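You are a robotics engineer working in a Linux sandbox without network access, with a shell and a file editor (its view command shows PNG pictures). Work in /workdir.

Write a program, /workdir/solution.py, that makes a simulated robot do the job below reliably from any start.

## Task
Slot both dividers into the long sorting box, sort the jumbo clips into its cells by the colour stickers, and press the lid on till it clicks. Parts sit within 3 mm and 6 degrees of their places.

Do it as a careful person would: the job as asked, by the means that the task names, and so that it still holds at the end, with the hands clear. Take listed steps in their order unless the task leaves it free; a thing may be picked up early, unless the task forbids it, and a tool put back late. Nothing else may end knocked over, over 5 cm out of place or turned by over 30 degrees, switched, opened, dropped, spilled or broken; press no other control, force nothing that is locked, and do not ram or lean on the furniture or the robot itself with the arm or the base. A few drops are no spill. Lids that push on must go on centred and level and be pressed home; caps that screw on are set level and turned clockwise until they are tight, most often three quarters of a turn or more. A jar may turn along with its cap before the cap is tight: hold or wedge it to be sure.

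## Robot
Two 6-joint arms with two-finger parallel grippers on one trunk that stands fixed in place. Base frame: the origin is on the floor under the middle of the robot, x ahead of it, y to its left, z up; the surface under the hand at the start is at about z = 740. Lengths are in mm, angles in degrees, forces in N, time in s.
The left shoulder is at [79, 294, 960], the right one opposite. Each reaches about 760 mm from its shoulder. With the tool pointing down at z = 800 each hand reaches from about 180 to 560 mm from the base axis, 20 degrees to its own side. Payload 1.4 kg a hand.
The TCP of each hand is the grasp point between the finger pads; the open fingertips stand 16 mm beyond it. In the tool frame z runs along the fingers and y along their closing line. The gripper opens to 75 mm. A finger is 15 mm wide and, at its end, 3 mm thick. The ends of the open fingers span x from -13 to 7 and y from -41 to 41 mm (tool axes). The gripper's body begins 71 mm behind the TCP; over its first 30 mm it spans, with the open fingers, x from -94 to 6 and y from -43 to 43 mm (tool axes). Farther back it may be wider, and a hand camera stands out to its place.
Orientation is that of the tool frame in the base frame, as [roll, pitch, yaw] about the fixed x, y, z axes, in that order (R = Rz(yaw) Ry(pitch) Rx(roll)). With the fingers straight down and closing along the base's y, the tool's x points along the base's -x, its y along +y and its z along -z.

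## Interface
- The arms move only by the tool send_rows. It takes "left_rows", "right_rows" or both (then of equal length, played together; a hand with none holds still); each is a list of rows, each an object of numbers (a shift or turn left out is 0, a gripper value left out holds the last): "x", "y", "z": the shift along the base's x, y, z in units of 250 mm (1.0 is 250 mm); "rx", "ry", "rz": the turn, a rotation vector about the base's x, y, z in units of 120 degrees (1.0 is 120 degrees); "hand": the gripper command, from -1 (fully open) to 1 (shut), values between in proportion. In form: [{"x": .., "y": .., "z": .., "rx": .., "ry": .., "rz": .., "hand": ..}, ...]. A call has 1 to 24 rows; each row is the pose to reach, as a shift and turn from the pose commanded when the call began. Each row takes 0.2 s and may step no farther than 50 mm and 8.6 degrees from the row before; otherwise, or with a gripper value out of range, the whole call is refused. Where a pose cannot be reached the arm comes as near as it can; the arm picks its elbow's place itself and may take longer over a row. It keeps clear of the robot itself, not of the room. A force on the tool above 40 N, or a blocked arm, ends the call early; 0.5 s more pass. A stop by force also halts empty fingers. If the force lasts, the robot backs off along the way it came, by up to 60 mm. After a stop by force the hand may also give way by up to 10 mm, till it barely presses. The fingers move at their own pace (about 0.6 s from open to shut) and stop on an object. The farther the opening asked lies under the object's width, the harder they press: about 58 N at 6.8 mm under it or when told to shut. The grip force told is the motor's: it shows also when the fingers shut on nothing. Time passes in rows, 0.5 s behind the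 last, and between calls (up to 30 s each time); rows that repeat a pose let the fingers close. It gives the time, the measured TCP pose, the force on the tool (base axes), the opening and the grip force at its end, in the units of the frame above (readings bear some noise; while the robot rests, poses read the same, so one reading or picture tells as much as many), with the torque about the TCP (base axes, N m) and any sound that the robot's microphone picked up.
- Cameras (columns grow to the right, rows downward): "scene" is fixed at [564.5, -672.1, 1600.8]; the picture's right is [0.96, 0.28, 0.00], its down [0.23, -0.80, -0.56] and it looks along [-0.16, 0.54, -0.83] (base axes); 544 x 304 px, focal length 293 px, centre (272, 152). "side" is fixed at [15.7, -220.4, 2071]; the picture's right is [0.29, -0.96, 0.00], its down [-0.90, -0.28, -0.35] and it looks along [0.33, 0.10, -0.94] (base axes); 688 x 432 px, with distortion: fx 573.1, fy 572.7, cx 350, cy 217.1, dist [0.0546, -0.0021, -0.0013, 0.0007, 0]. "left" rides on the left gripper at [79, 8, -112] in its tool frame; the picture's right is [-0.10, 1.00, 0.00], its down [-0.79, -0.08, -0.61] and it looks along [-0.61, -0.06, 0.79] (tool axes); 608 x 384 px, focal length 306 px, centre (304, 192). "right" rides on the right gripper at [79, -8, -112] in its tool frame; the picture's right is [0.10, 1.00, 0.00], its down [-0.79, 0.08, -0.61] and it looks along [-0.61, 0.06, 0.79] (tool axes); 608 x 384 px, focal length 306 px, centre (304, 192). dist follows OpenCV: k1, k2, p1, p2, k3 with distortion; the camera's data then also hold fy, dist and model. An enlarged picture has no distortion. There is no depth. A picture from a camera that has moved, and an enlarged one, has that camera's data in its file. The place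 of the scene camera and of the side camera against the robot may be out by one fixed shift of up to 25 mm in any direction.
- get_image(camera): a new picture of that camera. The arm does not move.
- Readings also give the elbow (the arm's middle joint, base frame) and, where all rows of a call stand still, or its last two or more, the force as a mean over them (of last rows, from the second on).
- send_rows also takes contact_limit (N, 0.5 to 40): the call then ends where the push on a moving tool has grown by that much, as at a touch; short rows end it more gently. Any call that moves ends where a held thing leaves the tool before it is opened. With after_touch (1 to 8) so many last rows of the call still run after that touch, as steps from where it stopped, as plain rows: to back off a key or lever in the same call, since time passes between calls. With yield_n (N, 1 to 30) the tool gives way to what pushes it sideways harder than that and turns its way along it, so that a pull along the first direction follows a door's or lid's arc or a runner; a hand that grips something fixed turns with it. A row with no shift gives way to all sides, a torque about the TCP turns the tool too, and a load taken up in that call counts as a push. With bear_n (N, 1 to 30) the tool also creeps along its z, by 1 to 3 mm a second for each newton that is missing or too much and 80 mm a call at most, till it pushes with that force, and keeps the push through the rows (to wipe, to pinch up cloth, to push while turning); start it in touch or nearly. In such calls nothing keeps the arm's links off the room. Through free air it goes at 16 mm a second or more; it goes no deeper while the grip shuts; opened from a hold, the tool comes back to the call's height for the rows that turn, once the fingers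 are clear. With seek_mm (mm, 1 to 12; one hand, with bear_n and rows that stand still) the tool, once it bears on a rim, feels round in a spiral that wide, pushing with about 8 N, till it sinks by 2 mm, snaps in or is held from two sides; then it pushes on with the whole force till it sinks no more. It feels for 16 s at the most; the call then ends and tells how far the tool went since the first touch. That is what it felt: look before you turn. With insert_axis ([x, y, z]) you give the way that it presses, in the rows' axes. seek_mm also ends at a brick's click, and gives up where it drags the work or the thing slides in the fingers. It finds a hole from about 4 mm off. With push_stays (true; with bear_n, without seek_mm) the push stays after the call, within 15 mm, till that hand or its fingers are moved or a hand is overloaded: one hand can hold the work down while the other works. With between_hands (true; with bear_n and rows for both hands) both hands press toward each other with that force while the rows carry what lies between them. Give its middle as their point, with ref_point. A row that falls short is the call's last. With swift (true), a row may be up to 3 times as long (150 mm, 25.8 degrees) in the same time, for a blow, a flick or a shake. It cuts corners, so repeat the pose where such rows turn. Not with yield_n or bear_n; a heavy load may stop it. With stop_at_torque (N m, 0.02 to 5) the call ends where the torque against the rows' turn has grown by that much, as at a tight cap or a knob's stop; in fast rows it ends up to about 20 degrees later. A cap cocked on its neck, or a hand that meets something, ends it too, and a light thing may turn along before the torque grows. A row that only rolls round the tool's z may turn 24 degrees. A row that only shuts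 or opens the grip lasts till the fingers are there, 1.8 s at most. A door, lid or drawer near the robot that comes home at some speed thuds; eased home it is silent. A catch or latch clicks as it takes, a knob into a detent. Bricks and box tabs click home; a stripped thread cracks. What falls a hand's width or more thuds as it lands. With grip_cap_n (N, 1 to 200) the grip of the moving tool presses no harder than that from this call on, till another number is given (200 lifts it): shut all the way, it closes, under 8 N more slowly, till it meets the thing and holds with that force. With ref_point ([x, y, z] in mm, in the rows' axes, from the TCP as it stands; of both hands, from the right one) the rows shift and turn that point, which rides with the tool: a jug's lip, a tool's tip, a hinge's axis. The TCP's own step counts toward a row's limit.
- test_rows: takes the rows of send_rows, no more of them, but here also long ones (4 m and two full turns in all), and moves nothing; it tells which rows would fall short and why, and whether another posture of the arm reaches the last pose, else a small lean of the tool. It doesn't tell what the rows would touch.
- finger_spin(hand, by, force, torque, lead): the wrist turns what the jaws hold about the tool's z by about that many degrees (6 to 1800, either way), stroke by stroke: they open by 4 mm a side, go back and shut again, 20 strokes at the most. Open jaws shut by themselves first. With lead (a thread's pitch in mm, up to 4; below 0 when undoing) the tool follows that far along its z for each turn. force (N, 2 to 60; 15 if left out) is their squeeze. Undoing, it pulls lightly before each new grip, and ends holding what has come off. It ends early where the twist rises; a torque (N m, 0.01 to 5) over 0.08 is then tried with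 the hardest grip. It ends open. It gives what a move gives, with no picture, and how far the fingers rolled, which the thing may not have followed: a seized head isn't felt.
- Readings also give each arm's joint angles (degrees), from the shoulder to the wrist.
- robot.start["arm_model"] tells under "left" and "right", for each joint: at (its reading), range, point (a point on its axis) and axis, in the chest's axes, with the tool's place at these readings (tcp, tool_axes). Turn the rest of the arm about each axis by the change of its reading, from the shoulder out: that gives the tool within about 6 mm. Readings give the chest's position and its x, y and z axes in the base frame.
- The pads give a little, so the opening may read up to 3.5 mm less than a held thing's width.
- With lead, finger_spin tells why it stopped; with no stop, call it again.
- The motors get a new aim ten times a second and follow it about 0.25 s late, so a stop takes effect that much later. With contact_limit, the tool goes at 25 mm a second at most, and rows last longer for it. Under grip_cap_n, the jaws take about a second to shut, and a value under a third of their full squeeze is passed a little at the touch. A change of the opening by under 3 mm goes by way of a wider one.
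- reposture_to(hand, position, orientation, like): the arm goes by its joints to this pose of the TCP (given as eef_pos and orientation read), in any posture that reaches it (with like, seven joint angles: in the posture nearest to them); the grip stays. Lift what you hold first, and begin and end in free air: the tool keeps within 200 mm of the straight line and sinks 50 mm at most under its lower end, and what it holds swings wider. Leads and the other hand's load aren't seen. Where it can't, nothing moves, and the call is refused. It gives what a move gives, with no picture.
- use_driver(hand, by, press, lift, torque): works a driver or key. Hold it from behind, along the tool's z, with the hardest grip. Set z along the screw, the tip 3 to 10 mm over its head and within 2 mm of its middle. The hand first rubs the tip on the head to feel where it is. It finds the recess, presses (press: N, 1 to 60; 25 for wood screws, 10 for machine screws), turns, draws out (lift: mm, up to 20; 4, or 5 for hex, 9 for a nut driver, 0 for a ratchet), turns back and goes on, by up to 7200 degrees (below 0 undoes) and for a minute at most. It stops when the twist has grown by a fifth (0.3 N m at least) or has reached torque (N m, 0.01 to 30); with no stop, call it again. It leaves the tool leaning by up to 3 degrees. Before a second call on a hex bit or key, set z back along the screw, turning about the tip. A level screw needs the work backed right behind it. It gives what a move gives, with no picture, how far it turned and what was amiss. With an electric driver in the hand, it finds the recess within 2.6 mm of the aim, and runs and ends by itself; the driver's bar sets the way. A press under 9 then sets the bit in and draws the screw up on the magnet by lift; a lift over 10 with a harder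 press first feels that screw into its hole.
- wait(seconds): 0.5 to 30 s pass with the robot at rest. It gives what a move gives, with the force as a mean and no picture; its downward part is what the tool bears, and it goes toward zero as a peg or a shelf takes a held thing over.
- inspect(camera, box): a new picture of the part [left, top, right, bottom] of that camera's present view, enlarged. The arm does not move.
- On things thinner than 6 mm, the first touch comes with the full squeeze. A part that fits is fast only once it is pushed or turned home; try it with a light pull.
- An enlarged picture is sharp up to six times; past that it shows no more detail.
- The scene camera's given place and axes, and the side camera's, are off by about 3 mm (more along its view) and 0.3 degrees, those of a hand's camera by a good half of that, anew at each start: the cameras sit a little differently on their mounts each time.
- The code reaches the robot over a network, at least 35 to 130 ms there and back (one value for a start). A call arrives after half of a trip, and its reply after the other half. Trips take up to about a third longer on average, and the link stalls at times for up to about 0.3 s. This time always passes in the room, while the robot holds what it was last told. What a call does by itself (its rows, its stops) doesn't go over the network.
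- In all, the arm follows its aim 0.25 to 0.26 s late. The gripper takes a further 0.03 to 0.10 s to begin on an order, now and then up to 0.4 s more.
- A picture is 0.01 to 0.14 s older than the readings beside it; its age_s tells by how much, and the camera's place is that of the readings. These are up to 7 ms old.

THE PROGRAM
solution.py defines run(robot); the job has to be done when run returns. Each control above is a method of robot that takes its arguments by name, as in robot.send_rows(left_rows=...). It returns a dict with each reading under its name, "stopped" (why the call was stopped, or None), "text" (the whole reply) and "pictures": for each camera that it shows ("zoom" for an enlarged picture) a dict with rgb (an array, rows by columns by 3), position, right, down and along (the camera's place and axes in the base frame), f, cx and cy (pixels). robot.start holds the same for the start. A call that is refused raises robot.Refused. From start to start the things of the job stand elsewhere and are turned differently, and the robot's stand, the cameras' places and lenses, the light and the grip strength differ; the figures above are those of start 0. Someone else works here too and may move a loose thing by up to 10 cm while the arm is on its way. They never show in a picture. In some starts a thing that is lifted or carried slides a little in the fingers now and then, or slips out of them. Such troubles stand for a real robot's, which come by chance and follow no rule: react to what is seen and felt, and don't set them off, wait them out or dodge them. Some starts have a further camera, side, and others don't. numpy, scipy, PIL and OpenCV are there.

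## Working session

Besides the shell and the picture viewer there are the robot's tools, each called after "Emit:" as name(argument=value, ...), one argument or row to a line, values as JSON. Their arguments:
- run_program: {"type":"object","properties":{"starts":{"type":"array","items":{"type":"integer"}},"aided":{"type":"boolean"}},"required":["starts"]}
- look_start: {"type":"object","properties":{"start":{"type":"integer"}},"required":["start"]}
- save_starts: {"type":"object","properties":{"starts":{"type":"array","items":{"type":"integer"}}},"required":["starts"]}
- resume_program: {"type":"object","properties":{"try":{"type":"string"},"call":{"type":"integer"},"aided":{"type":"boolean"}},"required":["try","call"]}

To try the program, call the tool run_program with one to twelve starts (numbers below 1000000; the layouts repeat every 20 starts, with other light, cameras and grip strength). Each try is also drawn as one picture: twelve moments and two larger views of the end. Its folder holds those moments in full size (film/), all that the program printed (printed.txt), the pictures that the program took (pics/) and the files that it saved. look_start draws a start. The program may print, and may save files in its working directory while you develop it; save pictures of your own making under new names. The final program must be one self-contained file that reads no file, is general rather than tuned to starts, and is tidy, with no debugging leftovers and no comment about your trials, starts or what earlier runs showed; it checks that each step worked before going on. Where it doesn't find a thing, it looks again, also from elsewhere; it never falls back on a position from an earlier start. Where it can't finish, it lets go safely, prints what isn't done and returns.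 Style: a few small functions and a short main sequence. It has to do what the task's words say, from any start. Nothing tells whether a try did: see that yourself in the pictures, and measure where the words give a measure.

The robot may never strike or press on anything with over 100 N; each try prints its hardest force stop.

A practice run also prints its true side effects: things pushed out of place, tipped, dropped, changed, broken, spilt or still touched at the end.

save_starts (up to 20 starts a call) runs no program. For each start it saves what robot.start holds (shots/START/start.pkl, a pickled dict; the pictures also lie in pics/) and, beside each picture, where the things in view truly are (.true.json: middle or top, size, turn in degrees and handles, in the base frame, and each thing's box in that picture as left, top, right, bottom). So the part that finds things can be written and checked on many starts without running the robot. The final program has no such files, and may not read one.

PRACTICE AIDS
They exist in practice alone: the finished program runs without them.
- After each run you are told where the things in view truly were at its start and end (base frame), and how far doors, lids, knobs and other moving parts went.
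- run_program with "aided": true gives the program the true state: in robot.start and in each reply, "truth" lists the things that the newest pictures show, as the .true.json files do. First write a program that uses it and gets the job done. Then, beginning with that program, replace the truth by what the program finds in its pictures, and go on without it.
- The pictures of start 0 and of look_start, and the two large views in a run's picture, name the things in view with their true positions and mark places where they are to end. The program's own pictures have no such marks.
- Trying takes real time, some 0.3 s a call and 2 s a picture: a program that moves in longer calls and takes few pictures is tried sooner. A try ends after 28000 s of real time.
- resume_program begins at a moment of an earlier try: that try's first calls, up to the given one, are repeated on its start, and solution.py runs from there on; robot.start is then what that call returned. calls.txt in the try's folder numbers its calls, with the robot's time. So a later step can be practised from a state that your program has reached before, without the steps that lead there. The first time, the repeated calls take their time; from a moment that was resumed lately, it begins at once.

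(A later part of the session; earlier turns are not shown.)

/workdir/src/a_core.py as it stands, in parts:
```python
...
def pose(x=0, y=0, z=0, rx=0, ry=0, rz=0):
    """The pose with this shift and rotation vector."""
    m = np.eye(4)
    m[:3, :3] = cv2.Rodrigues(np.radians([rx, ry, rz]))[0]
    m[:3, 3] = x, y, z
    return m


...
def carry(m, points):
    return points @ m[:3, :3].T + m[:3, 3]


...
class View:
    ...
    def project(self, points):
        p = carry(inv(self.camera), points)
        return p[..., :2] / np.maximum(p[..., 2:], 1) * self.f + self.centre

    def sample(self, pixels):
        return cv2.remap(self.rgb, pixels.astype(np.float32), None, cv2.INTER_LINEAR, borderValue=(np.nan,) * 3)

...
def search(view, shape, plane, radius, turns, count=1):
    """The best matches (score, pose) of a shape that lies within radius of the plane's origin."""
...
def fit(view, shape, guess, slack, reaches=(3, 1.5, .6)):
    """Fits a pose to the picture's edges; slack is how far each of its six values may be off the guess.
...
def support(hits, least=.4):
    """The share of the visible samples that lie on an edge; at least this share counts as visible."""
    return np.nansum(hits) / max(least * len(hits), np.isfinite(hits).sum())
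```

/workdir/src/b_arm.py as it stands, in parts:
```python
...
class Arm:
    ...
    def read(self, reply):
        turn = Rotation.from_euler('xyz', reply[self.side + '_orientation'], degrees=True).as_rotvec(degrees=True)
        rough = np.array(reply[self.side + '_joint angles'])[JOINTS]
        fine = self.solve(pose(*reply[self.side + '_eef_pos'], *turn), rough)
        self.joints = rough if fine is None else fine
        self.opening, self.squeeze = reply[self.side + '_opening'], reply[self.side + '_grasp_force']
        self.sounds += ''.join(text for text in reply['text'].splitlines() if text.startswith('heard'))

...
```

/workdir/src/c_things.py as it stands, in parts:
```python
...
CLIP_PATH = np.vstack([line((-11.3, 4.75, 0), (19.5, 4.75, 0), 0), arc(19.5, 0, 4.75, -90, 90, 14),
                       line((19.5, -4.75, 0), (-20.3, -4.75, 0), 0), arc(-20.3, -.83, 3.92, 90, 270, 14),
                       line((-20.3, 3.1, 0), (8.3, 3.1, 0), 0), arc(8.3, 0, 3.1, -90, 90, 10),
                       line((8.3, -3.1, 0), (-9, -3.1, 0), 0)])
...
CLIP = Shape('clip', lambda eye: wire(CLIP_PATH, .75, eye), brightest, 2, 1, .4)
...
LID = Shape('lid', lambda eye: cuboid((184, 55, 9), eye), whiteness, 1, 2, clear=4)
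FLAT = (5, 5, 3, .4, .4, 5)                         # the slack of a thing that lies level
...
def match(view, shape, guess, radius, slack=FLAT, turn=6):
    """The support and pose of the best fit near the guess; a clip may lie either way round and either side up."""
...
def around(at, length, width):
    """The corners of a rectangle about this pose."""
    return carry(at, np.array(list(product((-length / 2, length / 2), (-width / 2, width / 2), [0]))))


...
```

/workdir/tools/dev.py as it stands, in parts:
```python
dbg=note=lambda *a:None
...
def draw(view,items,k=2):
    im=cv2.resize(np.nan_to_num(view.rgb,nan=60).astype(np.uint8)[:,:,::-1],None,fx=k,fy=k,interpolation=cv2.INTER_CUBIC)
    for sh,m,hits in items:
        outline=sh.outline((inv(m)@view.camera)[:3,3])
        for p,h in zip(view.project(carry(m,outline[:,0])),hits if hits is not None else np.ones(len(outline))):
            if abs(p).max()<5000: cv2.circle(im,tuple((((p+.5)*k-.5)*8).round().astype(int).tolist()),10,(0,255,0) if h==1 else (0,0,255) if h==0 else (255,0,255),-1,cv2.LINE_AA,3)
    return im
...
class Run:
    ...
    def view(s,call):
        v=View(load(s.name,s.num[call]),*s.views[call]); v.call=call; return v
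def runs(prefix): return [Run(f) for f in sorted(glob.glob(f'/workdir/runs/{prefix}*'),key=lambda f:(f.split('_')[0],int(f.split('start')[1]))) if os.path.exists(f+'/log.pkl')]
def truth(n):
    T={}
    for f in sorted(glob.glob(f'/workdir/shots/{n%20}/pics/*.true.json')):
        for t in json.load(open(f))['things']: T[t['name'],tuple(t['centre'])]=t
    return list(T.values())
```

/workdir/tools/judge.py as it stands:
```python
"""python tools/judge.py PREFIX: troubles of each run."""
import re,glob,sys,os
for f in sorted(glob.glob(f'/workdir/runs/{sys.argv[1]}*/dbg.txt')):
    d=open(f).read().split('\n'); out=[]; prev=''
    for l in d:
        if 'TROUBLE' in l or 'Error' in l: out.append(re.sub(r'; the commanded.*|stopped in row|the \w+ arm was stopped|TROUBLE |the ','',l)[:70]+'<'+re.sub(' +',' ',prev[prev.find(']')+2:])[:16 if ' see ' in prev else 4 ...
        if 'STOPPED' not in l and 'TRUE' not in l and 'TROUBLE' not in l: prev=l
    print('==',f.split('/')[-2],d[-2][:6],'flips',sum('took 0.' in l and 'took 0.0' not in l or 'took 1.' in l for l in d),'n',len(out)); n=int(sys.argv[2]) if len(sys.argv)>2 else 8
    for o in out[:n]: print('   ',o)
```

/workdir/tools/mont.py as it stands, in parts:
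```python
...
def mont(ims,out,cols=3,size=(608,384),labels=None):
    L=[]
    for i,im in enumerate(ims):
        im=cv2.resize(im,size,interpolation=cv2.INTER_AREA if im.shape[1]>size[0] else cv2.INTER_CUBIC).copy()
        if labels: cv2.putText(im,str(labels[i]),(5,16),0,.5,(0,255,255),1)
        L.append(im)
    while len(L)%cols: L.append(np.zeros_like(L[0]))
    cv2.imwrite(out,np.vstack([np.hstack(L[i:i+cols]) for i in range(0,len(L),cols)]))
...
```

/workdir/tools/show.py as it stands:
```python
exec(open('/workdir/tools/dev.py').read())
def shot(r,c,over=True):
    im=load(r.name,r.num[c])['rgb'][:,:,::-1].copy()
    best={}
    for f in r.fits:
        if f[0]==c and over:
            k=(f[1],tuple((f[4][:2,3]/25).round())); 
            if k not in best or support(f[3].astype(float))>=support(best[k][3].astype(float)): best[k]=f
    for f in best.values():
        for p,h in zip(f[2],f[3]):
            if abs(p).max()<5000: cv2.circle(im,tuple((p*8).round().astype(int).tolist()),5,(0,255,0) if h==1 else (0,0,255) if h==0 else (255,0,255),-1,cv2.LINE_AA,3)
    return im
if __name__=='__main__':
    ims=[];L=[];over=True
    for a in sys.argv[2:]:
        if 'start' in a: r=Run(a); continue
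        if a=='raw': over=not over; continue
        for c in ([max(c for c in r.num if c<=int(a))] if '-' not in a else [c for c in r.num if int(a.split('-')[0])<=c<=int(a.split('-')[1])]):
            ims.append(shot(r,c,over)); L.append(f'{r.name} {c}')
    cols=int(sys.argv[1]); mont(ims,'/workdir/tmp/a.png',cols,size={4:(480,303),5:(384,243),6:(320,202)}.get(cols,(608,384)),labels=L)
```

Emit:
run_program(
  starts=[120,122,123,124,126,135,136,137],
  aided=true,
)

```text
start 120: the program ran to its end; ended at 905 s after 695 calls; force stops 0; side effects: none; picture: runs/018_start120/film.png
truly, at the start (base frame, mm): long sorting box middle [424.0, -113.0, 750.0], turned 176.0 degrees; box divider middle [467.0, -250.0, 755.0], turned -67.0 degrees; box divider middle [487.0, -296.0, 755.0], turned -67.0 degrees; jumbo clip middle [422.0, 181.0, 751.0], turned -111.0 degrees; jumbo clip middle [400.0, 100.0, 751.0], turned 59.0 degrees; jumbo clip middle [467.0, 166.0, 751.0], turned -103.0 degrees; jumbo clip middle [443.0, 85.0, 751.0], turned 90.0 degrees; jumbo clip middle [506.0, 151.0, 751.0], turned -95.0 degrees; jumbo clip middle [483.0, 72.0, 751.0], turned 60.0 degrees; jumbo clip middle [549.0, 137.0, 751.0], turned 75.0 degrees; jumbo clip middle [529.0, 59.0, 751.0], turned -116.0 degrees; jumbo clip middle [595.0, 124.0, 751.0], turned -116.0 degrees; jumbo clip middle [569.0, 43.0, 751.0], turned -116.0 degrees; long box lid middle [480.0, -456.0, 744.0], turned -126.0 degrees; ribbed sorting mat middle [496.0, 112.0, 745.0], turned -107.0 degrees; slotted block middle [477.0, -273.0, 747.0], turned -67.0 degrees
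truly, at the end (base frame, mm): long sorting box middle [422.0, -117.0, 750.0], turned 175.0 degrees; box divider middle [393.0, -114.0, 751.0], turned -5.0 degrees; box divider middle [452.0, -119.0, 751.0], turned -6.0 degrees; jumbo clip middle [362.0, -93.0, 744.0], turned 175.0 degrees; jumbo clip middle [481.0, -109.0, 743.0], turned -6.0 degrees; jumbo clip middle [424.0, -136.0, 744.0], turned -5.0 degrees; jumbo clip middle [422.0, -106.0, 743.0], turned -5.0 degrees; jumbo clip middle [360.0, -123.0, 744.0], turned -7.0 degrees; jumbo clip middle [365.0, -95.0, 743.0], turned 1.0 degrees; jumbo clip middle [423.0, -106.0, 744.0], turned 175.0 degrees; jumbo clip middle [422.0, -132.0, 743.0], turned 179.0 degrees; jumbo clip middle [481.0, -108.0, 744.0], turned 169.0 degrees; jumbo clip middle [359.0, -124.0, 743.0], turned 175.0 degrees; long box lid middle [422.0, -117.0, 758.0], turned 175.0 degrees; slotted block middle [476.0, -272.0, 747.0], turned -67.0 degrees
The dividers are in, the clips are sorted and the lid has clicked on.

start 122: the program ran to its end; ended at 1000 s after 618 calls; force stops 0; side effects: none; picture: runs/018_start122/film.png
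truly, at the start (base frame, mm): long sorting box middle [273.0, -147.0, 750.0], turned 52.0 degrees; box divider middle [315.0, -279.0, 755.0], turned -85.0 degrees; box divider middle [319.0, -329.0, 755.0], turned -85.0 degrees; jumbo clip middle [204.0, 121.0, 751.0], turned -96.0 degrees; jumbo clip middle [203.0, 37.0, 751.0], turned 74.0 degrees; jumbo clip middle [251.0, 118.0, 751.0], turned -88.0 degrees; jumbo clip middle [249.0, 34.0, 751.0], turned 105.0 degrees; jumbo clip middle [293.0, 114.0, 751.0], turned -80.0 degrees; jumbo clip middle [291.0, 31.0, 751.0], turned 75.0 degrees; jumbo clip middle [339.0, 111.0, 751.0], turned 89.0 degrees; jumbo clip middle [339.0, 31.0, 751.0], turned -101.0 degrees; jumbo clip middle [386.0, 110.0, 751.0], turned -101.0 degrees; jumbo clip middle [381.0, 26.0, 751.0], turned -101.0 degrees; long box lid middle [273.0, -483.0, 744.0], turned 86.0 degrees; slotted block middle [317.0, -304.0, 747.0], turned -85.0 degrees; sorting chart middle [573.0, -120.0, 873.0], turned -89.0 degrees
truly, at the end (base frame, mm): long sorting box middle [273.0, -146.0, 750.0], turned 52.0 degrees; box divider middle [291.0, -123.0, 751.0], turned -129.0 degrees; box divider middle [255.0, -169.0, 751.0], turned 52.0 degrees; jumbo clip middle [205.0, 122.0, 751.0], turned -96.0 degrees; jumbo clip middle [204.0, 37.0, 751.0], turned 74.0 degrees; jumbo clip middle [251.0, 118.0, 751.0], turned -88.0 degrees; jumbo clip middle [280.0, -154.0, 743.0], turned 51.0 degrees; jumbo clip middle [301.0, -97.0, 744.0], turned -130.0 degrees; jumbo clip middle [318.0, -111.0, 743.0], turned 52.0 degrees; jumbo clip middle [286.0, -155.0, 744.0], turned 48.0 degrees; jumbo clip middle [265.0, -142.0, 743.0], turned -128.0 degrees; jumbo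 clip middle [247.0, -203.0, 743.0], turned -130.0 degrees; jumbo clip middle [296.0, -91.0, 743.0], turned -126.0 degrees; long box lid middle [273.0, -483.0, 744.0], turned 86.0 degrees; slotted block middle [317.0, -304.0, 747.0], turned -85.0 degrees; inner lead USB-A plug middle [570.0, -682.0, 754.0], turned 90.0 degrees
Not done: clips, lid (not every clip could be found and picked up).

start 123: the program ran to its end; ended at 818 s after 550 calls; force stops 0; side effects: none; picture: runs/018_start123/film.png
truly, at the start (base frame, mm): long sorting box middle [284.0, -70.0, 750.0], turned 33.0 degrees; box divider middle [254.0, -196.0, 755.0], turned -89.0 degrees; box divider middle [255.0, -246.0, 755.0], turned -89.0 degrees; jumbo clip middle [202.0, 201.0, 751.0], turned -94.0 degrees; jumbo clip middle [204.0, 117.0, 751.0], turned 76.0 degrees; jumbo clip middle [248.0, 199.0, 751.0], turned -86.0 degrees; jumbo clip middle [249.0, 115.0, 751.0], turned 107.0 degrees; jumbo clip middle [291.0, 197.0, 751.0], turned -78.0 degrees; jumbo clip middle [291.0, 114.0, 751.0], turned 77.0 degrees; jumbo clip middle [336.0, 196.0, 751.0], turned 92.0 degrees; jumbo clip middle [339.0, 115.0, 751.0], turned -99.0 degrees; jumbo clip middle [384.0, 197.0, 751.0], turned -99.0 degrees; jumbo clip middle [382.0, 112.0, 751.0], turned -99.0 degrees; long box lid middle [373.0, -367.0, 744.0], turned -108.0 degrees; ribbed sorting mat middle [293.0, 156.0, 745.0], turned -90.0 degrees; slotted block middle [254.0, -220.0, 747.0], turned -89.0 degrees
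truly, at the end (base frame, mm): long sorting box middle [280.0, -64.0, 750.0], turned 34.0 degrees; box divider middle [305.0, -48.0, 751.0], turned 34.0 degrees; box divider middle [255.0, -81.0, 751.0], turned 34.0 degrees; jumbo clip middle [202.0, 200.0, 751.0], turned -94.0 degrees; jumbo clip middle [204.0, 116.0, 751.0], turned 76.0 degrees; jumbo clip middle [275.0, -53.0, 744.0], turned -151.0 degrees; jumbo clip middle [289.0, -75.0, 743.0], turned 34.0 degrees; jumbo clip middle [276.0, -53.0, 746.0], turned -147.0 degrees; jumbo clip middle [334.0, -45.0, 747.0], turned -147.0 degrees; jumbo clip middle [290.0, -72.0, 744.0], turned 18.0 degrees; jumbo clip middle [276.0, -54.0, 743.0], turned -146.0 degrees; jumbo clip middle [240.0, -107.0, 743.0], turned 33.0 degrees; jumbo clip middle [321.0, -23.0, 743.0], turned 33.0 degrees; long box lid middle [373.0, -367.0, 744.0], turned -108.0 degrees; slotted block middle [254.0, -220.0, 747.0], turned -89.0 degrees; ribbed sorting mat middle [293.0, 156.0, 745.0], turned -90.0 degrees
Not done: clips, lid (not every clip could be found and picked up).

start 124: the program ran to its end; ended at 627 s after 472 calls; force stops 0; side effects: none; picture: runs/018_start124/film.png
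truly, at the start (base frame, mm): long sorting box middle [443.0, -108.0, 750.0], turned 155.0 degrees; box divider middle [448.0, -212.0, 755.0], turned -93.0 degrees; box divider middle [445.0, -262.0, 755.0], turned -93.0 degrees; jumbo clip middle [370.0, 169.0, 751.0], turned -92.0 degrees; jumbo clip middle [375.0, 85.0, 751.0], turned 78.0 degrees; jumbo clip middle [416.0, 169.0, 751.0], turned -84.0 degrees; jumbo clip middle [420.0, 85.0, 751.0], turned 109.0 degrees; jumbo clip middle [459.0, 168.0, 751.0], turned -76.0 degrees; jumbo clip middle [462.0, 86.0, 751.0], turned 79.0 degrees; jumbo clip middle [504.0, 169.0, 751.0], turned 94.0 degrees; jumbo clip middle [510.0, 89.0, 751.0], turned -97.0 degrees; jumbo clip middle [552.0, 172.0, 751.0], turned -97.0 degrees; jumbo clip middle [553.0, 87.0, 751.0], turned -97.0 degrees; long box lid middle [605.0, -381.0, 744.0], turned 0.0 degrees; slotted block middle [447.0, -237.0, 747.0], turned -93.0 degrees; ribbed sorting mat middle [462.0, 128.0, 745.0], turned -88.0 degrees
truly, at the end (base frame, mm): long sorting box middle [443.0, -106.0, 750.0], turned 155.0 degrees; box divider middle [416.0, -93.0, 751.0], turned 155.0 degrees; box divider middle [470.0, -118.0, 751.0], turned -25.0 degrees; jumbo clip middle [392.0, -75.0, 744.0], turned -25.0 degrees; jumbo clip middle [504.0, -114.0, 743.0], turned -25.0 degrees; jumbo clip middle [436.0, -115.0, 743.0], turned -31.0 degrees; jumbo clip middle [449.0, -91.0, 743.0], turned -25.0 degrees; jumbo clip middle [383.0, -97.0, 743.0], turned -27.0 degrees; jumbo clip middle [390.0, -72.0, 743.0], turned 158.0 degrees; jumbo clip middle [444.0, -99.0, 744.0], turned 155.0 degrees; jumbo clip middle [436.0, -117.0, 744.0], turned -25.0 degrees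; jumbo clip middle [498.0, -123.0, 743.0], turned -25.0 degrees; jumbo clip middle [386.0, -88.0, 744.0], turned -24.0 degrees; long box lid middle [443.0, -105.0, 759.0], turned -25.0 degrees; slotted block middle [447.0, -237.0, 747.0], turned -93.0 degrees
The dividers are in, the clips are sorted and the lid has clicked on.

start 126: the program ran to its end; ended at 1072 s after 656 calls; force stops 1, the hardest at 40 N; side effects: none; picture: runs/018_start126/film.png
truly, at the start (base frame, mm): long sorting box middle [516.0, -179.0, 750.0], turned -137.0 degrees; box divider middle [437.0, -327.0, 755.0], turned -113.0 degrees; box divider middle [418.0, -373.0, 755.0], turned -113.0 degrees; jumbo clip middle [416.0, 101.0, 751.0], turned -99.0 degrees; jumbo clip middle [411.0, 17.0, 751.0], turned 71.0 degrees; jumbo clip middle [463.0, 95.0, 751.0], turned -90.0 degrees; jumbo clip middle [456.0, 11.0, 751.0], turned 102.0 degrees; jumbo clip middle [505.0, 89.0, 751.0], turned -83.0 degrees; jumbo clip middle [498.0, 7.0, 751.0], turned 72.0 degrees; jumbo clip middle [550.0, 85.0, 751.0], turned 87.0 degrees; jumbo clip middle [546.0, 4.0, 751.0], turned -104.0 degrees; jumbo clip middle [597.0, 82.0, 751.0], turned -103.0 degrees; jumbo clip middle [589.0, -3.0, 751.0], turned -104.0 degrees; long box lid middle [577.0, -385.0, 744.0], turned -83.0 degrees; slotted block middle [428.0, -350.0, 747.0], turned -113.0 degrees; ribbed sorting mat middle [503.0, 49.0, 745.0], turned -95.0 degrees
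truly, at the end (base frame, mm): long sorting box middle [509.0, -174.0, 750.0], turned -137.0 degrees; box divider middle [488.0, -194.0, 751.0], turned -137.0 degrees; box divider middle [531.0, -154.0, 751.0], turned -137.0 degrees; jumbo clip middle [459.0, -206.0, 744.0], turned -136.0 degrees; jumbo clip middle [545.0, -126.0, 743.0], turned 43.0 degrees; jumbo clip middle [519.0, -182.0, 743.0], turned -135.0 degrees; jumbo clip middle [503.0, -169.0, 743.0], turned 40.0 degrees; jumbo clip middle [469.0, -223.0, 743.0], turned -137.0 degrees; jumbo clip middle [458.0, -208.0, 743.0], turned 42.0 degrees; jumbo clip middle [551.0, 85.0, 751.0], turned 87.0 degrees; jumbo clip middle [518.0, -186.0, 744.0], turned -137.0 degrees; jumbo clip middle [545.0, -125.0, 744.0], turned 37.0 degrees; jumbo clip middle [473.0, -226.0, 744.0], turned -138.0 degrees; long box lid middle [577.0, -385.0, 744.0], turned -83.0 degrees; slotted block middle [427.0, -351.0, 747.0], turned -113.0 degrees
Not done: clips, lid (not every clip could be found and picked up).

start 135: the program ran to its end; ended at 1108 s after 673 calls; force stops 0; side effects: none; picture: runs/018_start135/film.png
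truly, at the start (base frame, mm): long sorting box middle [518.0, -157.0, 750.0], turned 2.0 degrees; box divider middle [419.0, -344.0, 755.0], turned -84.0 degrees; box divider middle [424.0, -394.0, 755.0], turned -84.0 degrees; jumbo clip middle [407.0, 73.0, 751.0], turned -90.0 degrees; jumbo clip middle [414.0, -11.0, 751.0], turned 80.0 degrees; jumbo clip middle [453.0, 74.0, 751.0], turned -82.0 degrees; jumbo clip middle [460.0, -10.0, 751.0], turned 111.0 degrees; jumbo clip middle [496.0, 75.0, 751.0], turned -74.0 degrees; jumbo clip middle [502.0, -8.0, 751.0], turned 81.0 degrees; jumbo clip middle [541.0, 77.0, 751.0], turned 96.0 degrees; jumbo clip middle [550.0, -3.0, 751.0], turned -95.0 degrees; jumbo clip middle [588.0, 81.0, 751.0], turned -95.0 degrees; jumbo clip middle [593.0, -3.0, 751.0], turned -95.0 degrees; long box lid middle [543.0, -464.0, 744.0], turned -68.0 degrees; ribbed sorting mat middle [500.0, 34.0, 745.0], turned -86.0 degrees; slotted block middle [421.0, -369.0, 747.0], turned -84.0 degrees
truly, at the end (base frame, mm): long sorting box middle [517.0, -165.0, 750.0], turned 4.0 degrees; box divider middle [546.0, -163.0, 751.0], turned 4.0 degrees; box divider middle [487.0, -167.0, 751.0], turned 4.0 degrees; jumbo clip middle [577.0, -174.0, 743.0], turned -161.0 degrees; jumbo clip middle [462.0, -180.0, 743.0], turned 5.0 degrees; jumbo clip middle [514.0, -153.0, 743.0], turned -176.0 degrees; jumbo clip middle [519.0, -178.0, 743.0], turned 2.0 degrees; jumbo clip middle [575.0, -150.0, 743.0], turned -176.0 degrees; jumbo clip middle [575.0, -168.0, 744.0], turned 4.0 degrees; jumbo clip middle [542.0, 78.0, 751.0], turned 95.0 degrees; jumbo clip middle [513.0, -151.0, 744.0], turned -179.0 degrees; jumbo clip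 middle [456.0, -186.0, 744.0], turned 179.0 degrees; jumbo clip middle [575.0, -151.0, 744.0], turned -173.0 degrees; long box lid middle [543.0, -464.0, 744.0], turned -68.0 degrees; slotted block middle [420.0, -367.0, 747.0], turned -84.0 degrees
Not done: clips, lid (not every clip could be found and picked up).

start 136: the program ran to its end; ended at 918 s after 655 calls; force stops 0; side effects: none; picture: runs/018_start136/film.png
truly, at the start (base frame, mm): long sorting box middle [468.0, -142.0, 750.0], turned -104.0 degrees; box divider middle [491.0, -308.0, 755.0], turned -83.0 degrees; box divider middle [497.0, -358.0, 755.0], turned -83.0 degrees; jumbo clip middle [359.0, 120.0, 751.0], turned -79.0 degrees; jumbo clip middle [383.0, 39.0, 751.0], turned 92.0 degrees; jumbo clip middle [404.0, 131.0, 751.0], turned -70.0 degrees; jumbo clip middle [427.0, 49.0, 751.0], turned 122.0 degrees; jumbo clip middle [446.0, 139.0, 751.0], turned -63.0 degrees; jumbo clip middle [468.0, 60.0, 751.0], turned 92.0 degrees; jumbo clip middle [490.0, 151.0, 751.0], turned 107.0 degrees; jumbo clip middle [514.0, 74.0, 751.0], turned -84.0 degrees; jumbo clip middle [535.0, 164.0, 751.0], turned -83.0 degrees; jumbo clip middle [556.0, 82.0, 751.0], turned -83.0 degrees; long box lid middle [468.0, -456.0, 744.0], turned -2.0 degrees; ribbed sorting mat middle [458.0, 101.0, 745.0], turned -75.0 degrees; slotted block middle [494.0, -333.0, 747.0], turned -83.0 degrees
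truly, at the end (base frame, mm): long sorting box middle [454.0, -139.0, 750.0], turned -104.0 degrees; box divider middle [447.0, -168.0, 751.0], turned -104.0 degrees; box divider middle [462.0, -110.0, 751.0], turned -105.0 degrees; jumbo clip middle [430.0, -190.0, 743.0], turned -107.0 degrees; jumbo clip middle [459.0, -78.0, 743.0], turned 76.0 degrees; jumbo clip middle [468.0, -143.0, 743.0], turned -110.0 degrees; jumbo clip middle [444.0, -137.0, 743.0], turned 74.0 degrees; jumbo clip middle [455.0, -198.0, 743.0], turned -104.0 degrees; jumbo clip middle [429.0, -194.0, 744.0], turned 76.0 degrees; jumbo clip middle [443.0, -133.0, 744.0], turned 77.0 degrees; jumbo clip middle [471.0, -146.0, 744.0], turned -104.0 degrees; jumbo clip middle [461.0, -138.0, 744.0], turned -105.0 degrees; jumbo clip middle [453.0, -201.0, 744.0], turned -97.0 degrees; long box lid middle [468.0, -456.0, 744.0], turned -2.0 degrees; slotted block middle [494.0, -332.0, 747.0], turned -83.0 degrees
Not done: clips, lid (not every clip could be found and picked up).

start 137: the program ran to its end; ended at 647 s after 486 calls; force stops 0; side effects: none; picture: runs/018_start137/film.png
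truly, at the start (base frame, mm): long sorting box middle [339.0, -100.0, 750.0], turned -33.0 degrees; box divider middle [230.0, -244.0, 755.0], turned -124.0 degrees; box divider middle [202.0, -286.0, 755.0], turned -124.0 degrees; jumbo clip middle [245.0, 139.0, 751.0], turned -96.0 degrees; jumbo clip middle [244.0, 55.0, 751.0], turned 74.0 degrees; jumbo clip middle [291.0, 136.0, 751.0], turned -88.0 degrees; jumbo clip middle [289.0, 52.0, 751.0], turned 105.0 degrees; jumbo clip middle [334.0, 132.0, 751.0], turned -80.0 degrees; jumbo clip middle [331.0, 49.0, 751.0], turned 75.0 degrees; jumbo clip middle [379.0, 130.0, 751.0], turned 90.0 degrees; jumbo clip middle [379.0, 49.0, 751.0], turned -101.0 degrees; jumbo clip middle [427.0, 129.0, 751.0], turned -101.0 degrees; jumbo clip middle [422.0, 44.0, 751.0], turned -101.0 degrees; long box lid middle [363.0, -403.0, 744.0], turned -88.0 degrees; ribbed sorting mat middle [334.0, 91.0, 745.0], turned -92.0 degrees; sorting chart middle [577.0, -43.0, 873.0], turned -90.0 degrees
truly, at the end (base frame, mm): long sorting box middle [342.0, -97.0, 750.0], turned -32.0 degrees; box divider middle [317.0, -81.0, 751.0], turned 148.0 degrees; box divider middle [367.0, -113.0, 751.0], turned 149.0 degrees; jumbo clip middle [391.0, -135.0, 743.0], turned 149.0 degrees; jumbo clip middle [286.0, -79.0, 743.0], turned 149.0 degrees; jumbo clip middle [345.0, -88.0, 744.0], turned 148.0 degrees; jumbo clip middle [333.0, -106.0, 743.0], turned -47.0 degrees; jumbo clip middle [398.0, -120.0, 744.0], turned 152.0 degrees; jumbo clip middle [383.0, -139.0, 747.0], turned -32.0 degrees; jumbo clip middle [333.0, -110.0, 744.0], turned -26.0 degrees; jumbo clip middle [352.0, -83.0, 743.0], turned 148.0 degrees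; jumbo clip middle [281.0, -81.0, 744.0], turned -31.0 degrees; jumbo clip middle [396.0, -118.0, 743.0], turned 147.0 degrees; long box lid middle [342.0, -97.0, 758.0], turned -32.0 degrees; slotted block middle [239.0, -231.0, 747.0], turned -124.0 degrees; ribbed sorting mat middle [334.0, 92.0, 745.0], turned -92.0 degrees
The dividers are in, the clips are sorted and the lid has clicked on.
```

```bash
cd /workdir; python tools/judge.py 018 7
```

```text
== 018_start120 [691]  flips 1 n 3
    [537] put_on lid is nowhere to be seen<find lid 0.52 [ 698.14 -281.02 750.06 -0.43 
    [594] put_on lid is nowhere to be seen<find lid 0.49 [ 698.22 -280.89 750.01 -0.48 
    [651] put_on lid is nowhere to be seen<find lid 0.49 [ 698.16 -281.37 750.46 -0.41 
== 018_start122 [612]  flips 0 n 13
    [156] out of reach<hint 0.91 0 [189.25 38.7 ]
    [226] clip is not where it was<see clip 0.69 [ 
    [291] clip is not where it was<see clip 0.20 [1
    [368] clip is not where it was<see clip 0.59 [-
    [373] clip is not where it was<see clip 0.16 [-
    [424] clip is not where it was<see clip 0.62 [-
    [429] clip is not where it was<see clip 0.05 [-
== 018_start123 [544]  flips 1 n 12
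    [152] clip is not where it was<see clip 0.16 [-
    [228] clip is not where it was<see clip 0.29 [-
    [377] clip is not where it was<see clip 0.16 [ 
    [383] clip is not where it was<see clip 0.28 [1
    [418] clip is not where it was<see clip 0.16 [-
    [424] clip is not where it was<see clip 0.33 [1
    [457] clip is not where it was<see clip 0.21 [-
== 018_start124 [468]  flips 4 n 0
== 018_start126 [649]  flips 1 n 3
    [380] :  1 (left hand): force on tool passed its limit at 40 N (readin<miss [-1.17 -1.37 20.6 ]
    [459] clip is not where it was<see clip 0.75 [2
    [649] clip is not where it was<see clip 0.71 [2
== 018_start135 [667]  flips 2 n 0
== 018_start136 [644]  flips 0 n 6
    [410] drop_clip box is not where it was<see box 0.34 [ 5
    [421] drop_clip box is not where it was<see box 0.27 [-9
    [440] box is not where it was<see box 0.35 [ 5
    [504] drop_clip box is not where it was<see box 0.37 [ 6
    [515] drop_clip box is not where it was<see box 0.34 [-1
    [533] box is not where it was<see box 0.32 [ 4
== 018_start137 [482]  flips 2 n 0
```

```bash
cd /workdir && rm -f tmp/a.png; for s in 123 136; do grep "CLIP" runs/018_start$s/dbg.txt | sed 's/  */ /g; s/CLIP//' | cut -c1-72; grep hint runs/018_start$s/dbg.txt | head -10 | sed 's/  */ /g; s/hint//; s/\[[0-9]*\]//' | tr '\n' ' '; echo; done; grep -h turns runs/018*/dbg.txt | cut -c1-28 | tr '\n' ' '; python tools/show.py 4 raw 018_start120 537 018_start122 226 291 368 018_start123 152 228 018_start126 379 459 018_start136 410 421 440
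```

```text
[150]  0 [0.04 0.58] right [-5.5 5.5] [196.2 120.24 753.22]
[160]  1 [0.13 0.39] left [ 0. -20.] [247.56 116.45 746.06]
[185]  3 [0.18 0.34] left [ 0. -20.] [289.94 117.35 747.41]
[206]  2 [0.14 0.49] left [ 0. -20.] [337.77 118.09 747.12]
[231]  4 [0.24 0.26] left [ 0. -20.] [380.47 114.8 745.85]
[254]  2 [0.2 0.5] left [ 0. -20.] [246.66 202.63 747.27]
[275]  2 [0.25 0.32] left [ 0. -20.] [289.23 200.46 747.19]
[298]  1 [0.19 0.34] left [ 0. -20.] [334.22 198.14 745.91]
[319]  0 [0.11 0.4 ] left [ 0. -7.] [381.92 199.42 745.7 ]
[375]  0 [0.03 0.58] right [-5.5 5.5] [196.68 119.63 752.78]
[416]  0 [0.03 0.59] right [-5.5 5.5] [196.26 120.19 752.67]
[455]  0 [0. 0.57] right [-5.5 5.5] [196.93 119.66 752.65]
[497]  0 [0.04 0.59] right [-5.5 5.5] [197.22 119.57 752.64]
[536]  0 [0.01 0.58] right [-5.5 5.5] [196.75 119.25 753. ]
  0.98 3 [291.55 123. ]   0.97 1 [334.79 208.2 ]   0.97 4 [384.59 124.07]   0.97 3 [197.32 207.61]   0.96 1 [248.23 121.48]   0.96 2 [340.71 125.67]   0.96 0 [383.78 210.81]   0.95 2 [245.05 208.18]   0.95 4 [288.02 206.46]   0.71 0 [202.71 124.07] 
[153]  0 [0.12 0.51] right [ 0. -20.] [380.45 44.26 750.11]
[178]  1 [0.06 0.48] right [ 0. -20.] [423.2 54.53 750.42]
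[201]  3 [0.16 0.45] right [ 0. -20.] [355.38 122.76 751.73]
[224]  3 [0.03 0.35] right [ 0. -20.] [465.28 63.74 751.4 ]
[251]  2 [0.04 0.43] right [ 0. -28.] [400.14 134.99 751.68]
[274]  4 [0.15 0.46] right [ -7.75 -34.94] [441.06 145.58 751.56]
[299]  2 [0.13 0.42] right [ -7.84 -27.95] [512.12 78.76 751.08]
[324]  1 [0.1 0.35] left [ 7.84 -27.95] [483.2 145.22 747.55]
[349]  4 [0.21 0.21] left [ 0. -20.] [550.87 77.03 751.06]
[370]  4 [0.19 0.39] right [ 0. -20.] [384.98 45.73 750.38]
[393]  2 [0.17 0.28] left [ 7.75 -34.94] [528.86 156.6 747.78]
[485]  2 [0.2 0.24] left [ 7.75 -34.94] [528.72 157.54 747.77]
  0.96 3 [357. 122.02]   0.89 2 [401.65 132.82]   0.99 1 [489.6 152.75]   0.98 4 [446.84 142.12]   0.97 0 [537.36 167.29]   0.99 1 [426.86 51.76]   0.98 2 [515. 77.34]   0.98 3 [468.17 62.82]   0.97 4 [555.83 84.61]   0.97 0 [383.39 42.36] 
[50] turns [0.37 0.16] [ 422 [51] turns [ 0.06 -1.73] [ 2 [50] turns [1.43 0.15] [284. [50] turns [ 0.2  -0.31] [ 4 [50] turns [0.81 1.15] [ 518 [51] turns [-1.59 -0.16] [ 5 [50] turns [1.04 0.42] [ 468 [50] turns [1.46 0.51] [340. 
```

View /workdir/tmp/a.png

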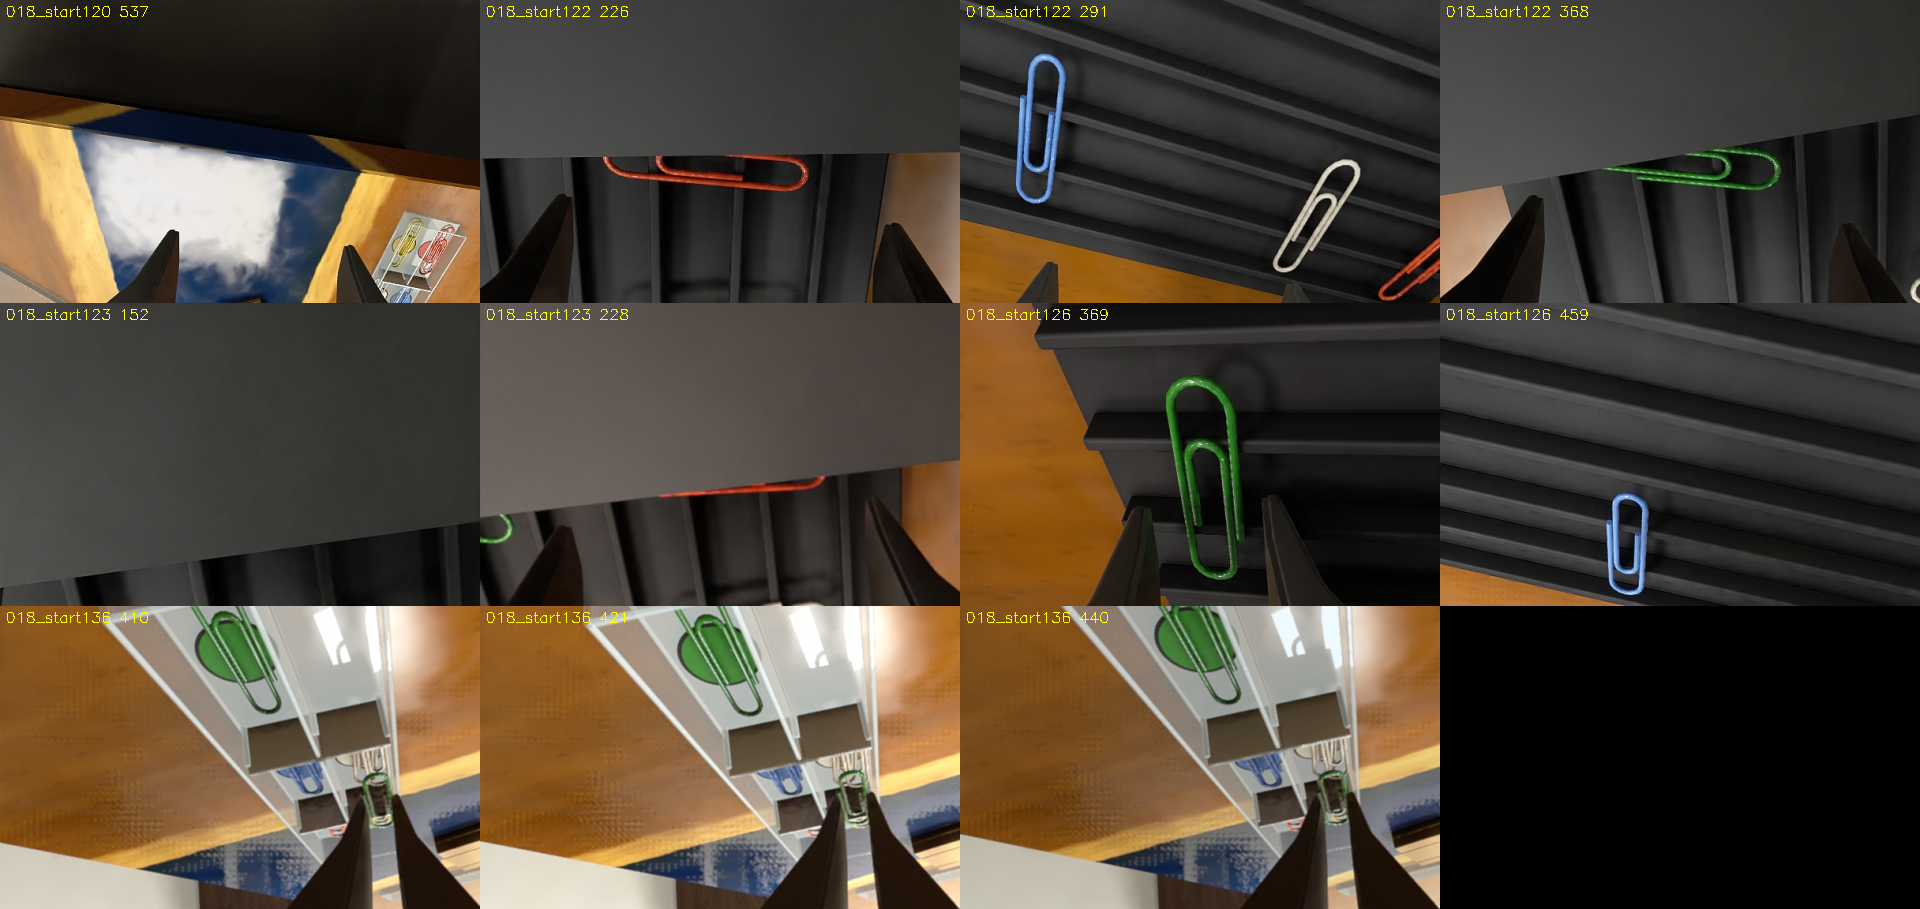

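```bash
cd /workdir && rm -f tmp/a.png
sed -n '/^\[37[0-9]\]/p;/^\[38[0-3]\]/p' runs/018_start126/dbg.txt | sed 's/  */ /g' | cut -c1-110; grep "find lid" runs/018_start120/dbg.txt | sed 's/  */ /g; s/find lid//' | cut -c1-30 | tr '\n' ' '; cat > tmp/q.py <<'E'
exec(open('/workdir/tools/dev.py').read())
import re
r=Run('018_start126')
for c in range(372,381): l=r.log[c][2]; print(c,l.get('left_eef_pos'),l.get('left_wrist_force'),l.get('left_joint angles'))
ims=[]
r=Run('018_start135'); P=np.array([[542,78,750.]])
for c in [c for c in r.num if c<150]:
    v=r.view(c); p=v.project(P)[0]
    if v.f<700 and v.camera[2,3]>1050 and (p>0).all() and (p<(608,384)).all() and c>60: ims.append(cv2.circle(draw(v,[],1),tuple(p.astype(int).tolist()),25,(0,0,255)))
ims=ims[:2]
r=Run('018_start120'); P=np.array([[480,-456,750.]])
for c in [c for c in r.num if c<30]:
    v=r.view(c); p=v.project(P)[0]
    if v.f<700 and v.camera[2,3]>1050 and (p>0).all() and (p<(608,384)).all(): ims.append(cv2.circle(draw(v,[],1),tuple(p.astype(int).tolist()),25,(0,0,255))); print(c,[(round(np.nan_to_num(f[3].astype(float),nan=.25).mean(),2),f[4][:2,3].round()) for f in r.fits if f[0]==c and f[1]=='lid'][:2])
mont(ims[:4],'tmp/a.png',2,size=(608,384))
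S={}
for r in runs('018'):
    for l in open(f'/workdir/runs/{r.name}/dbg.txt'):
        if 'CLIP' in l: k=round(-float(re.search(r'(?:left|right) \[(.*?)\]',l)[1].split()[1]))
        elif 'find' in l or 'residual' in l: k=None
        elif 'see box' in l and k: S.setdefault(k,[]).append(float(l.split()[3]))
for k in sorted(S): print(k,len(S[k]),np.percentile(S[k],[0,10,50]))
E
python tmp/q.py
```

```text
[370] short 10.55
[371] took 0.60 28.50
[375] miss [ 0.45 -3.21 20.84]
[376] miss [-0.37 -2.53 20.65]
[377] miss [-1.33 -1.98 20.59]
[378] miss [-1.17 -1.37 20.6 ]
[380] STOPPED stopped in row 1 (left hand): the force on the tool passed its limit at 40 N (the readings are f
[380] TROUBLE the left arm was stopped: stopped in row 1 (left hand): the force on the tool passed its limit a
[483]  0.26 [ 354.33 -340.86 7 [485]  0.50 [ 477.28 -462.04 7 [487]  0.31 [ 407.88 -321.76 7 [489]  0.46 [ 492.53 -443.35 7 [511]  0.64 [ 471.01 -461.27 7 [513]  0.41 [ 474.45 -463.39 7 [515]  0.46 [ 706.66 -266.72 7 [517]  0.52 [ 698.14 -281.02 7 [540]  0.60 [ 474.27 -463.6 74 [542]  0.55 [ 476.13 -463.25 7 [544]  0.25 [ 418.34 -344.98 7 [546]  0.50 [ 477.23 -460.8 74 [568]  0.60 [ 470.85 -461.38 7 [570]  0.55 [ 476.17 -463.67 7 [572]  0.46 [ 707.92 -266.98 7 [574]  0.49 [ 698.22 -280.89 7 [597]  0.59 [ 471.04 -461.82 7 [599]  0.52 [ 473.14 -461.4 74 [601]  0.34 [ 407.75 -320.72 7 [603]  0.43 [ 491.78 -440.83 7 [625]  0.62 [ 471.41 -461.27 7 [627]  0.53 [ 473.02 -461.5 74 [629]  0.47 [ 706.95 -265.76 7 [631]  0.49 [ 698.16 -281.37 7 [654]  0.66 [ 471. -461.21 745 372 [598.5, 79.2, 796.4] [-5.5, 3.3, -2.9] [25.2, 70.6, 0.0, 36.7, 60.3, 114.6, 101.0]
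373 [448.0, 49.5, 799.2] [4.1, -2.1, -0.7] [32.0, 64.7, 0.0, 46.7, 69.5, 84.7, -11.1]
374 [423.5, 15.8, 776.1] [4.7, -3.6, 6.5] [35.2, 63.8, 0.0, 53.5, 68.8, 68.3, -70.1]
375 [423.2, 14.8, 775.9] [4.3, -1.4, 7.5] [35.1, 63.6, 0.0, 54.2, 68.2, 67.9, -70.2]
376 [422.4, 14.1, 775.7] [0.7, 2.1, 6.9] [35.2, 63.9, 0.0, 53.6, 68.7, 67.9, -70.2]
377 [421.7, 13.3, 775.6] [-2.5, 3.0, 6.9] [35.3, 64.0, 0.0, 53.5, 68.8, 67.7, -70.1]
378 [421.2, 13.5, 775.6] [-1.0, 1.6, 7.0] [35.4, 64.4, 0.0, 52.7, 69.6, 67.8, -70.5]
379 [421.6, 12.6, 774.2] [-4.2, 4.4, 14.0] [35.4, 64.6, 0.0, 52.7, 69.3, 67.8, -70.2]
380 [417.1, 15.2, 767.1] [-4.9, 2.1, 1.9] [35.3, 65.6, 0.0, 52.6, 69.8, 67.3, -70.0]
20 [(np.float64(0.33), array([ 482., -457.])), (np.float64(0.25), array([ 524., -334.]))]
7 10 [0.66 0.7  0.72]
14 8 [0.64 0.69 0.81]
20 239 [0.54 0.67 0.82]
28 56 [0.51 0.58 0.73]
35 39 [0.31 0.47 0.57]
```

View /workdir/tmp/a.png

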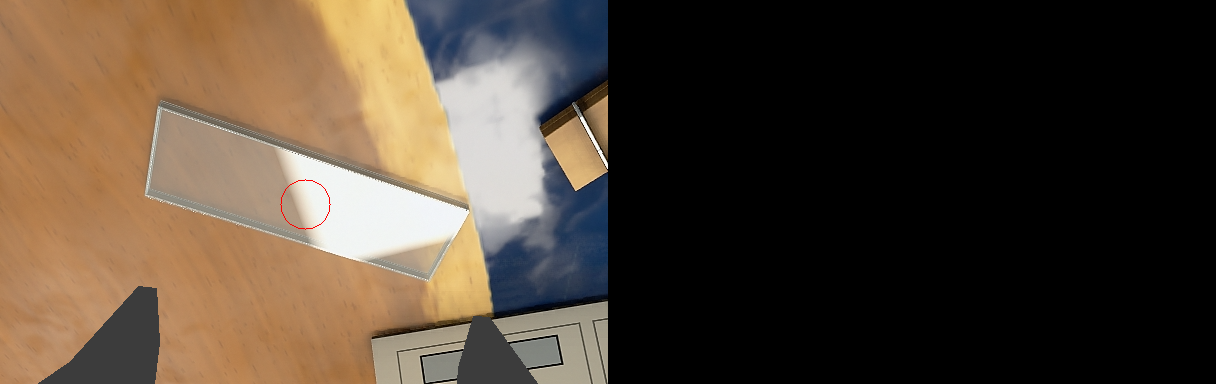

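```bash
cd /workdir && rm -f tmp/a.png; cat > tmp/lid.py <<'E'
exec(open('/workdir/tools/dev.py').read())
D=[]
for r in runs('013')+runs('014')+runs('015')+runs('017')+runs('018'):
    n=int(r.name.split('start')[1]); t=[t for t in truth(n) if 'lid' in t['name']][0]; L=pose(*t['centre'][:2],749,rz=t['yaw'])
    for c in sorted(r.num)[2:12]:
        v=r.view(c); p=v.project(around(L,184,55))
        if (p>0).all() and (p<(608,384)).all(): D.append((r.name[-3:],c,v,L))
print(len(D))
grey=lambda rgb: rgb.min(-1)-rgb.max(-1)
for name,tone,clear in [('w0',whiteness,0),('w4',whiteness,4),('wg0',lambda c:[c.min(-1),2*grey(c)],0),('wg4',lambda c:[c.min(-1),2*grey(c)],4),('cap4',lambda c:[c.min(-1)**.5*15,2*grey(c)],4),('sum0',lambda c:[c.min(-1)+grey(c)],0),('rel4',lambda c:[c.min(-1)/2,200*(c.min(-1)+15)/(c.max(-1)+15)],4)]:
    S=LID._replace(tone=tone,clear=clear); out=[]
    for n,c,v,L in D:
        f=[fit(v,S,g,FLAT,(5,2,.8)) for _,g in search(v,S,L,30,range(-6,7,3),2)]
        m,at=max(((support(h),at) for at,h in f),key=first); out.append((m,at[2,3]))
    out=np.array(out); print(name,np.sort(out[:,0])[:10],np.median(out[:,0]).round(2),np.percentile(out[:,1],[5,50,95]),[D[i][:2] for i in out[:,0].argsort()[:3]])
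E
python tmp/lid.py &
cat > tmp/col.py <<'E'
exec(open('/workdir/tools/dev.py').read())
import re
F=[]
for r in runs('015')+runs('018'):
    d=open(f'/workdir/runs/{r.name}/dbg.txt').read()
    st={m[1]:np.array(m[2].split(),float).reshape(5,3) for m in re.finditer(r'calibrated (\w+).*\[(.*?)\]\n',d)}
    for l in d.split('\n'):
        if ' CLIP ' in l or ('hint' in l and r.name>'018'):
            c=int(re.match(r'\[(\d+)',l)[1]); v=r.view(c); b=max((f for f in r.fits if f[0]==c and f[1]=='clip'),key=lambda f:support(f[3].astype(float)))
            P=np.vstack([CLIP_PATH[:,0]+k*np.cross(CLIP_PATH[:,1],[0,0,1]) for k in (-.4,0,.4)])
            C=v.sample(v.project(carry(b[4],P))[None])[0]; F.append((r.name[-3:],c,'hint' in l,st[r.log[c][1]['camera']],C[np.isfinite(C[:,0])]+1))
pickle.dump(F,open('tmp/col.pkl','wb')); print(len(F),np.median([f[3] for f in F],0).ravel(),np.std([f[3] for f in F],0).ravel())
E
python tmp/col.py; wait
```

```text
295 [0.54 1.   0.47 0.53 0.71 1.   1.   0.95 0.86 1.   0.44 0.32 1.   0.89 0.26] [0.06 0.   0.05 0.06 0.04 0.   0.   0.02 0.04 0.   0.03 0.05 0.   0.02 0.07]
15
w0 [0.37 0.42 0.47 0.62 0.62 0.67 0.71 0.72 0.73 0.77] 0.72 [740.96 748.03 754.54] [('rt7', 22), ('100', 20), ('105', 20)]
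w4 [0.35 0.39 0.6  0.62 0.63 0.63 0.65 0.67 0.69 0.71] 0.67 [742.24 748.03 756.2 ] [('rt7', 22), ('100', 20), ('120', 20)]
wg0 [0.35 0.62 0.74 0.74 0.76 0.78 0.83 0.84 0.86 0.86] 0.84 [743.51 751.9  756.46] [('rt7', 22), ('137', 22), ('106', 20)]
wg4 [0.34 0.58 0.65 0.72 0.73 0.74 0.76 0.77 0.79 0.79] 0.77 [742.75 748.24 756.43] [('rt7', 22), ('137', 22), ('106', 20)]
cap4 [0.59 0.72 0.74 0.75 0.76 0.76 0.79 0.83 0.84 0.88] 0.83 [743.2  748.26 756.77] [('137', 22), ('106', 20), ('103', 24)]
sum0 [0.34 0.56 0.69 0.75 0.77 0.78 0.82 0.85 0.88 0.89] 0.85 [742.97 748.01 756.72] [('rt7', 22), ('137', 22), ('106', 20)]
rel4 [0.59 0.62 0.69 0.69 0.73 0.73 0.74 0.75 0.76 0.77] 0.75 [743.29 748.15 756.54] [('137', 22), ('105', 20), ('rt7', 22)]
```

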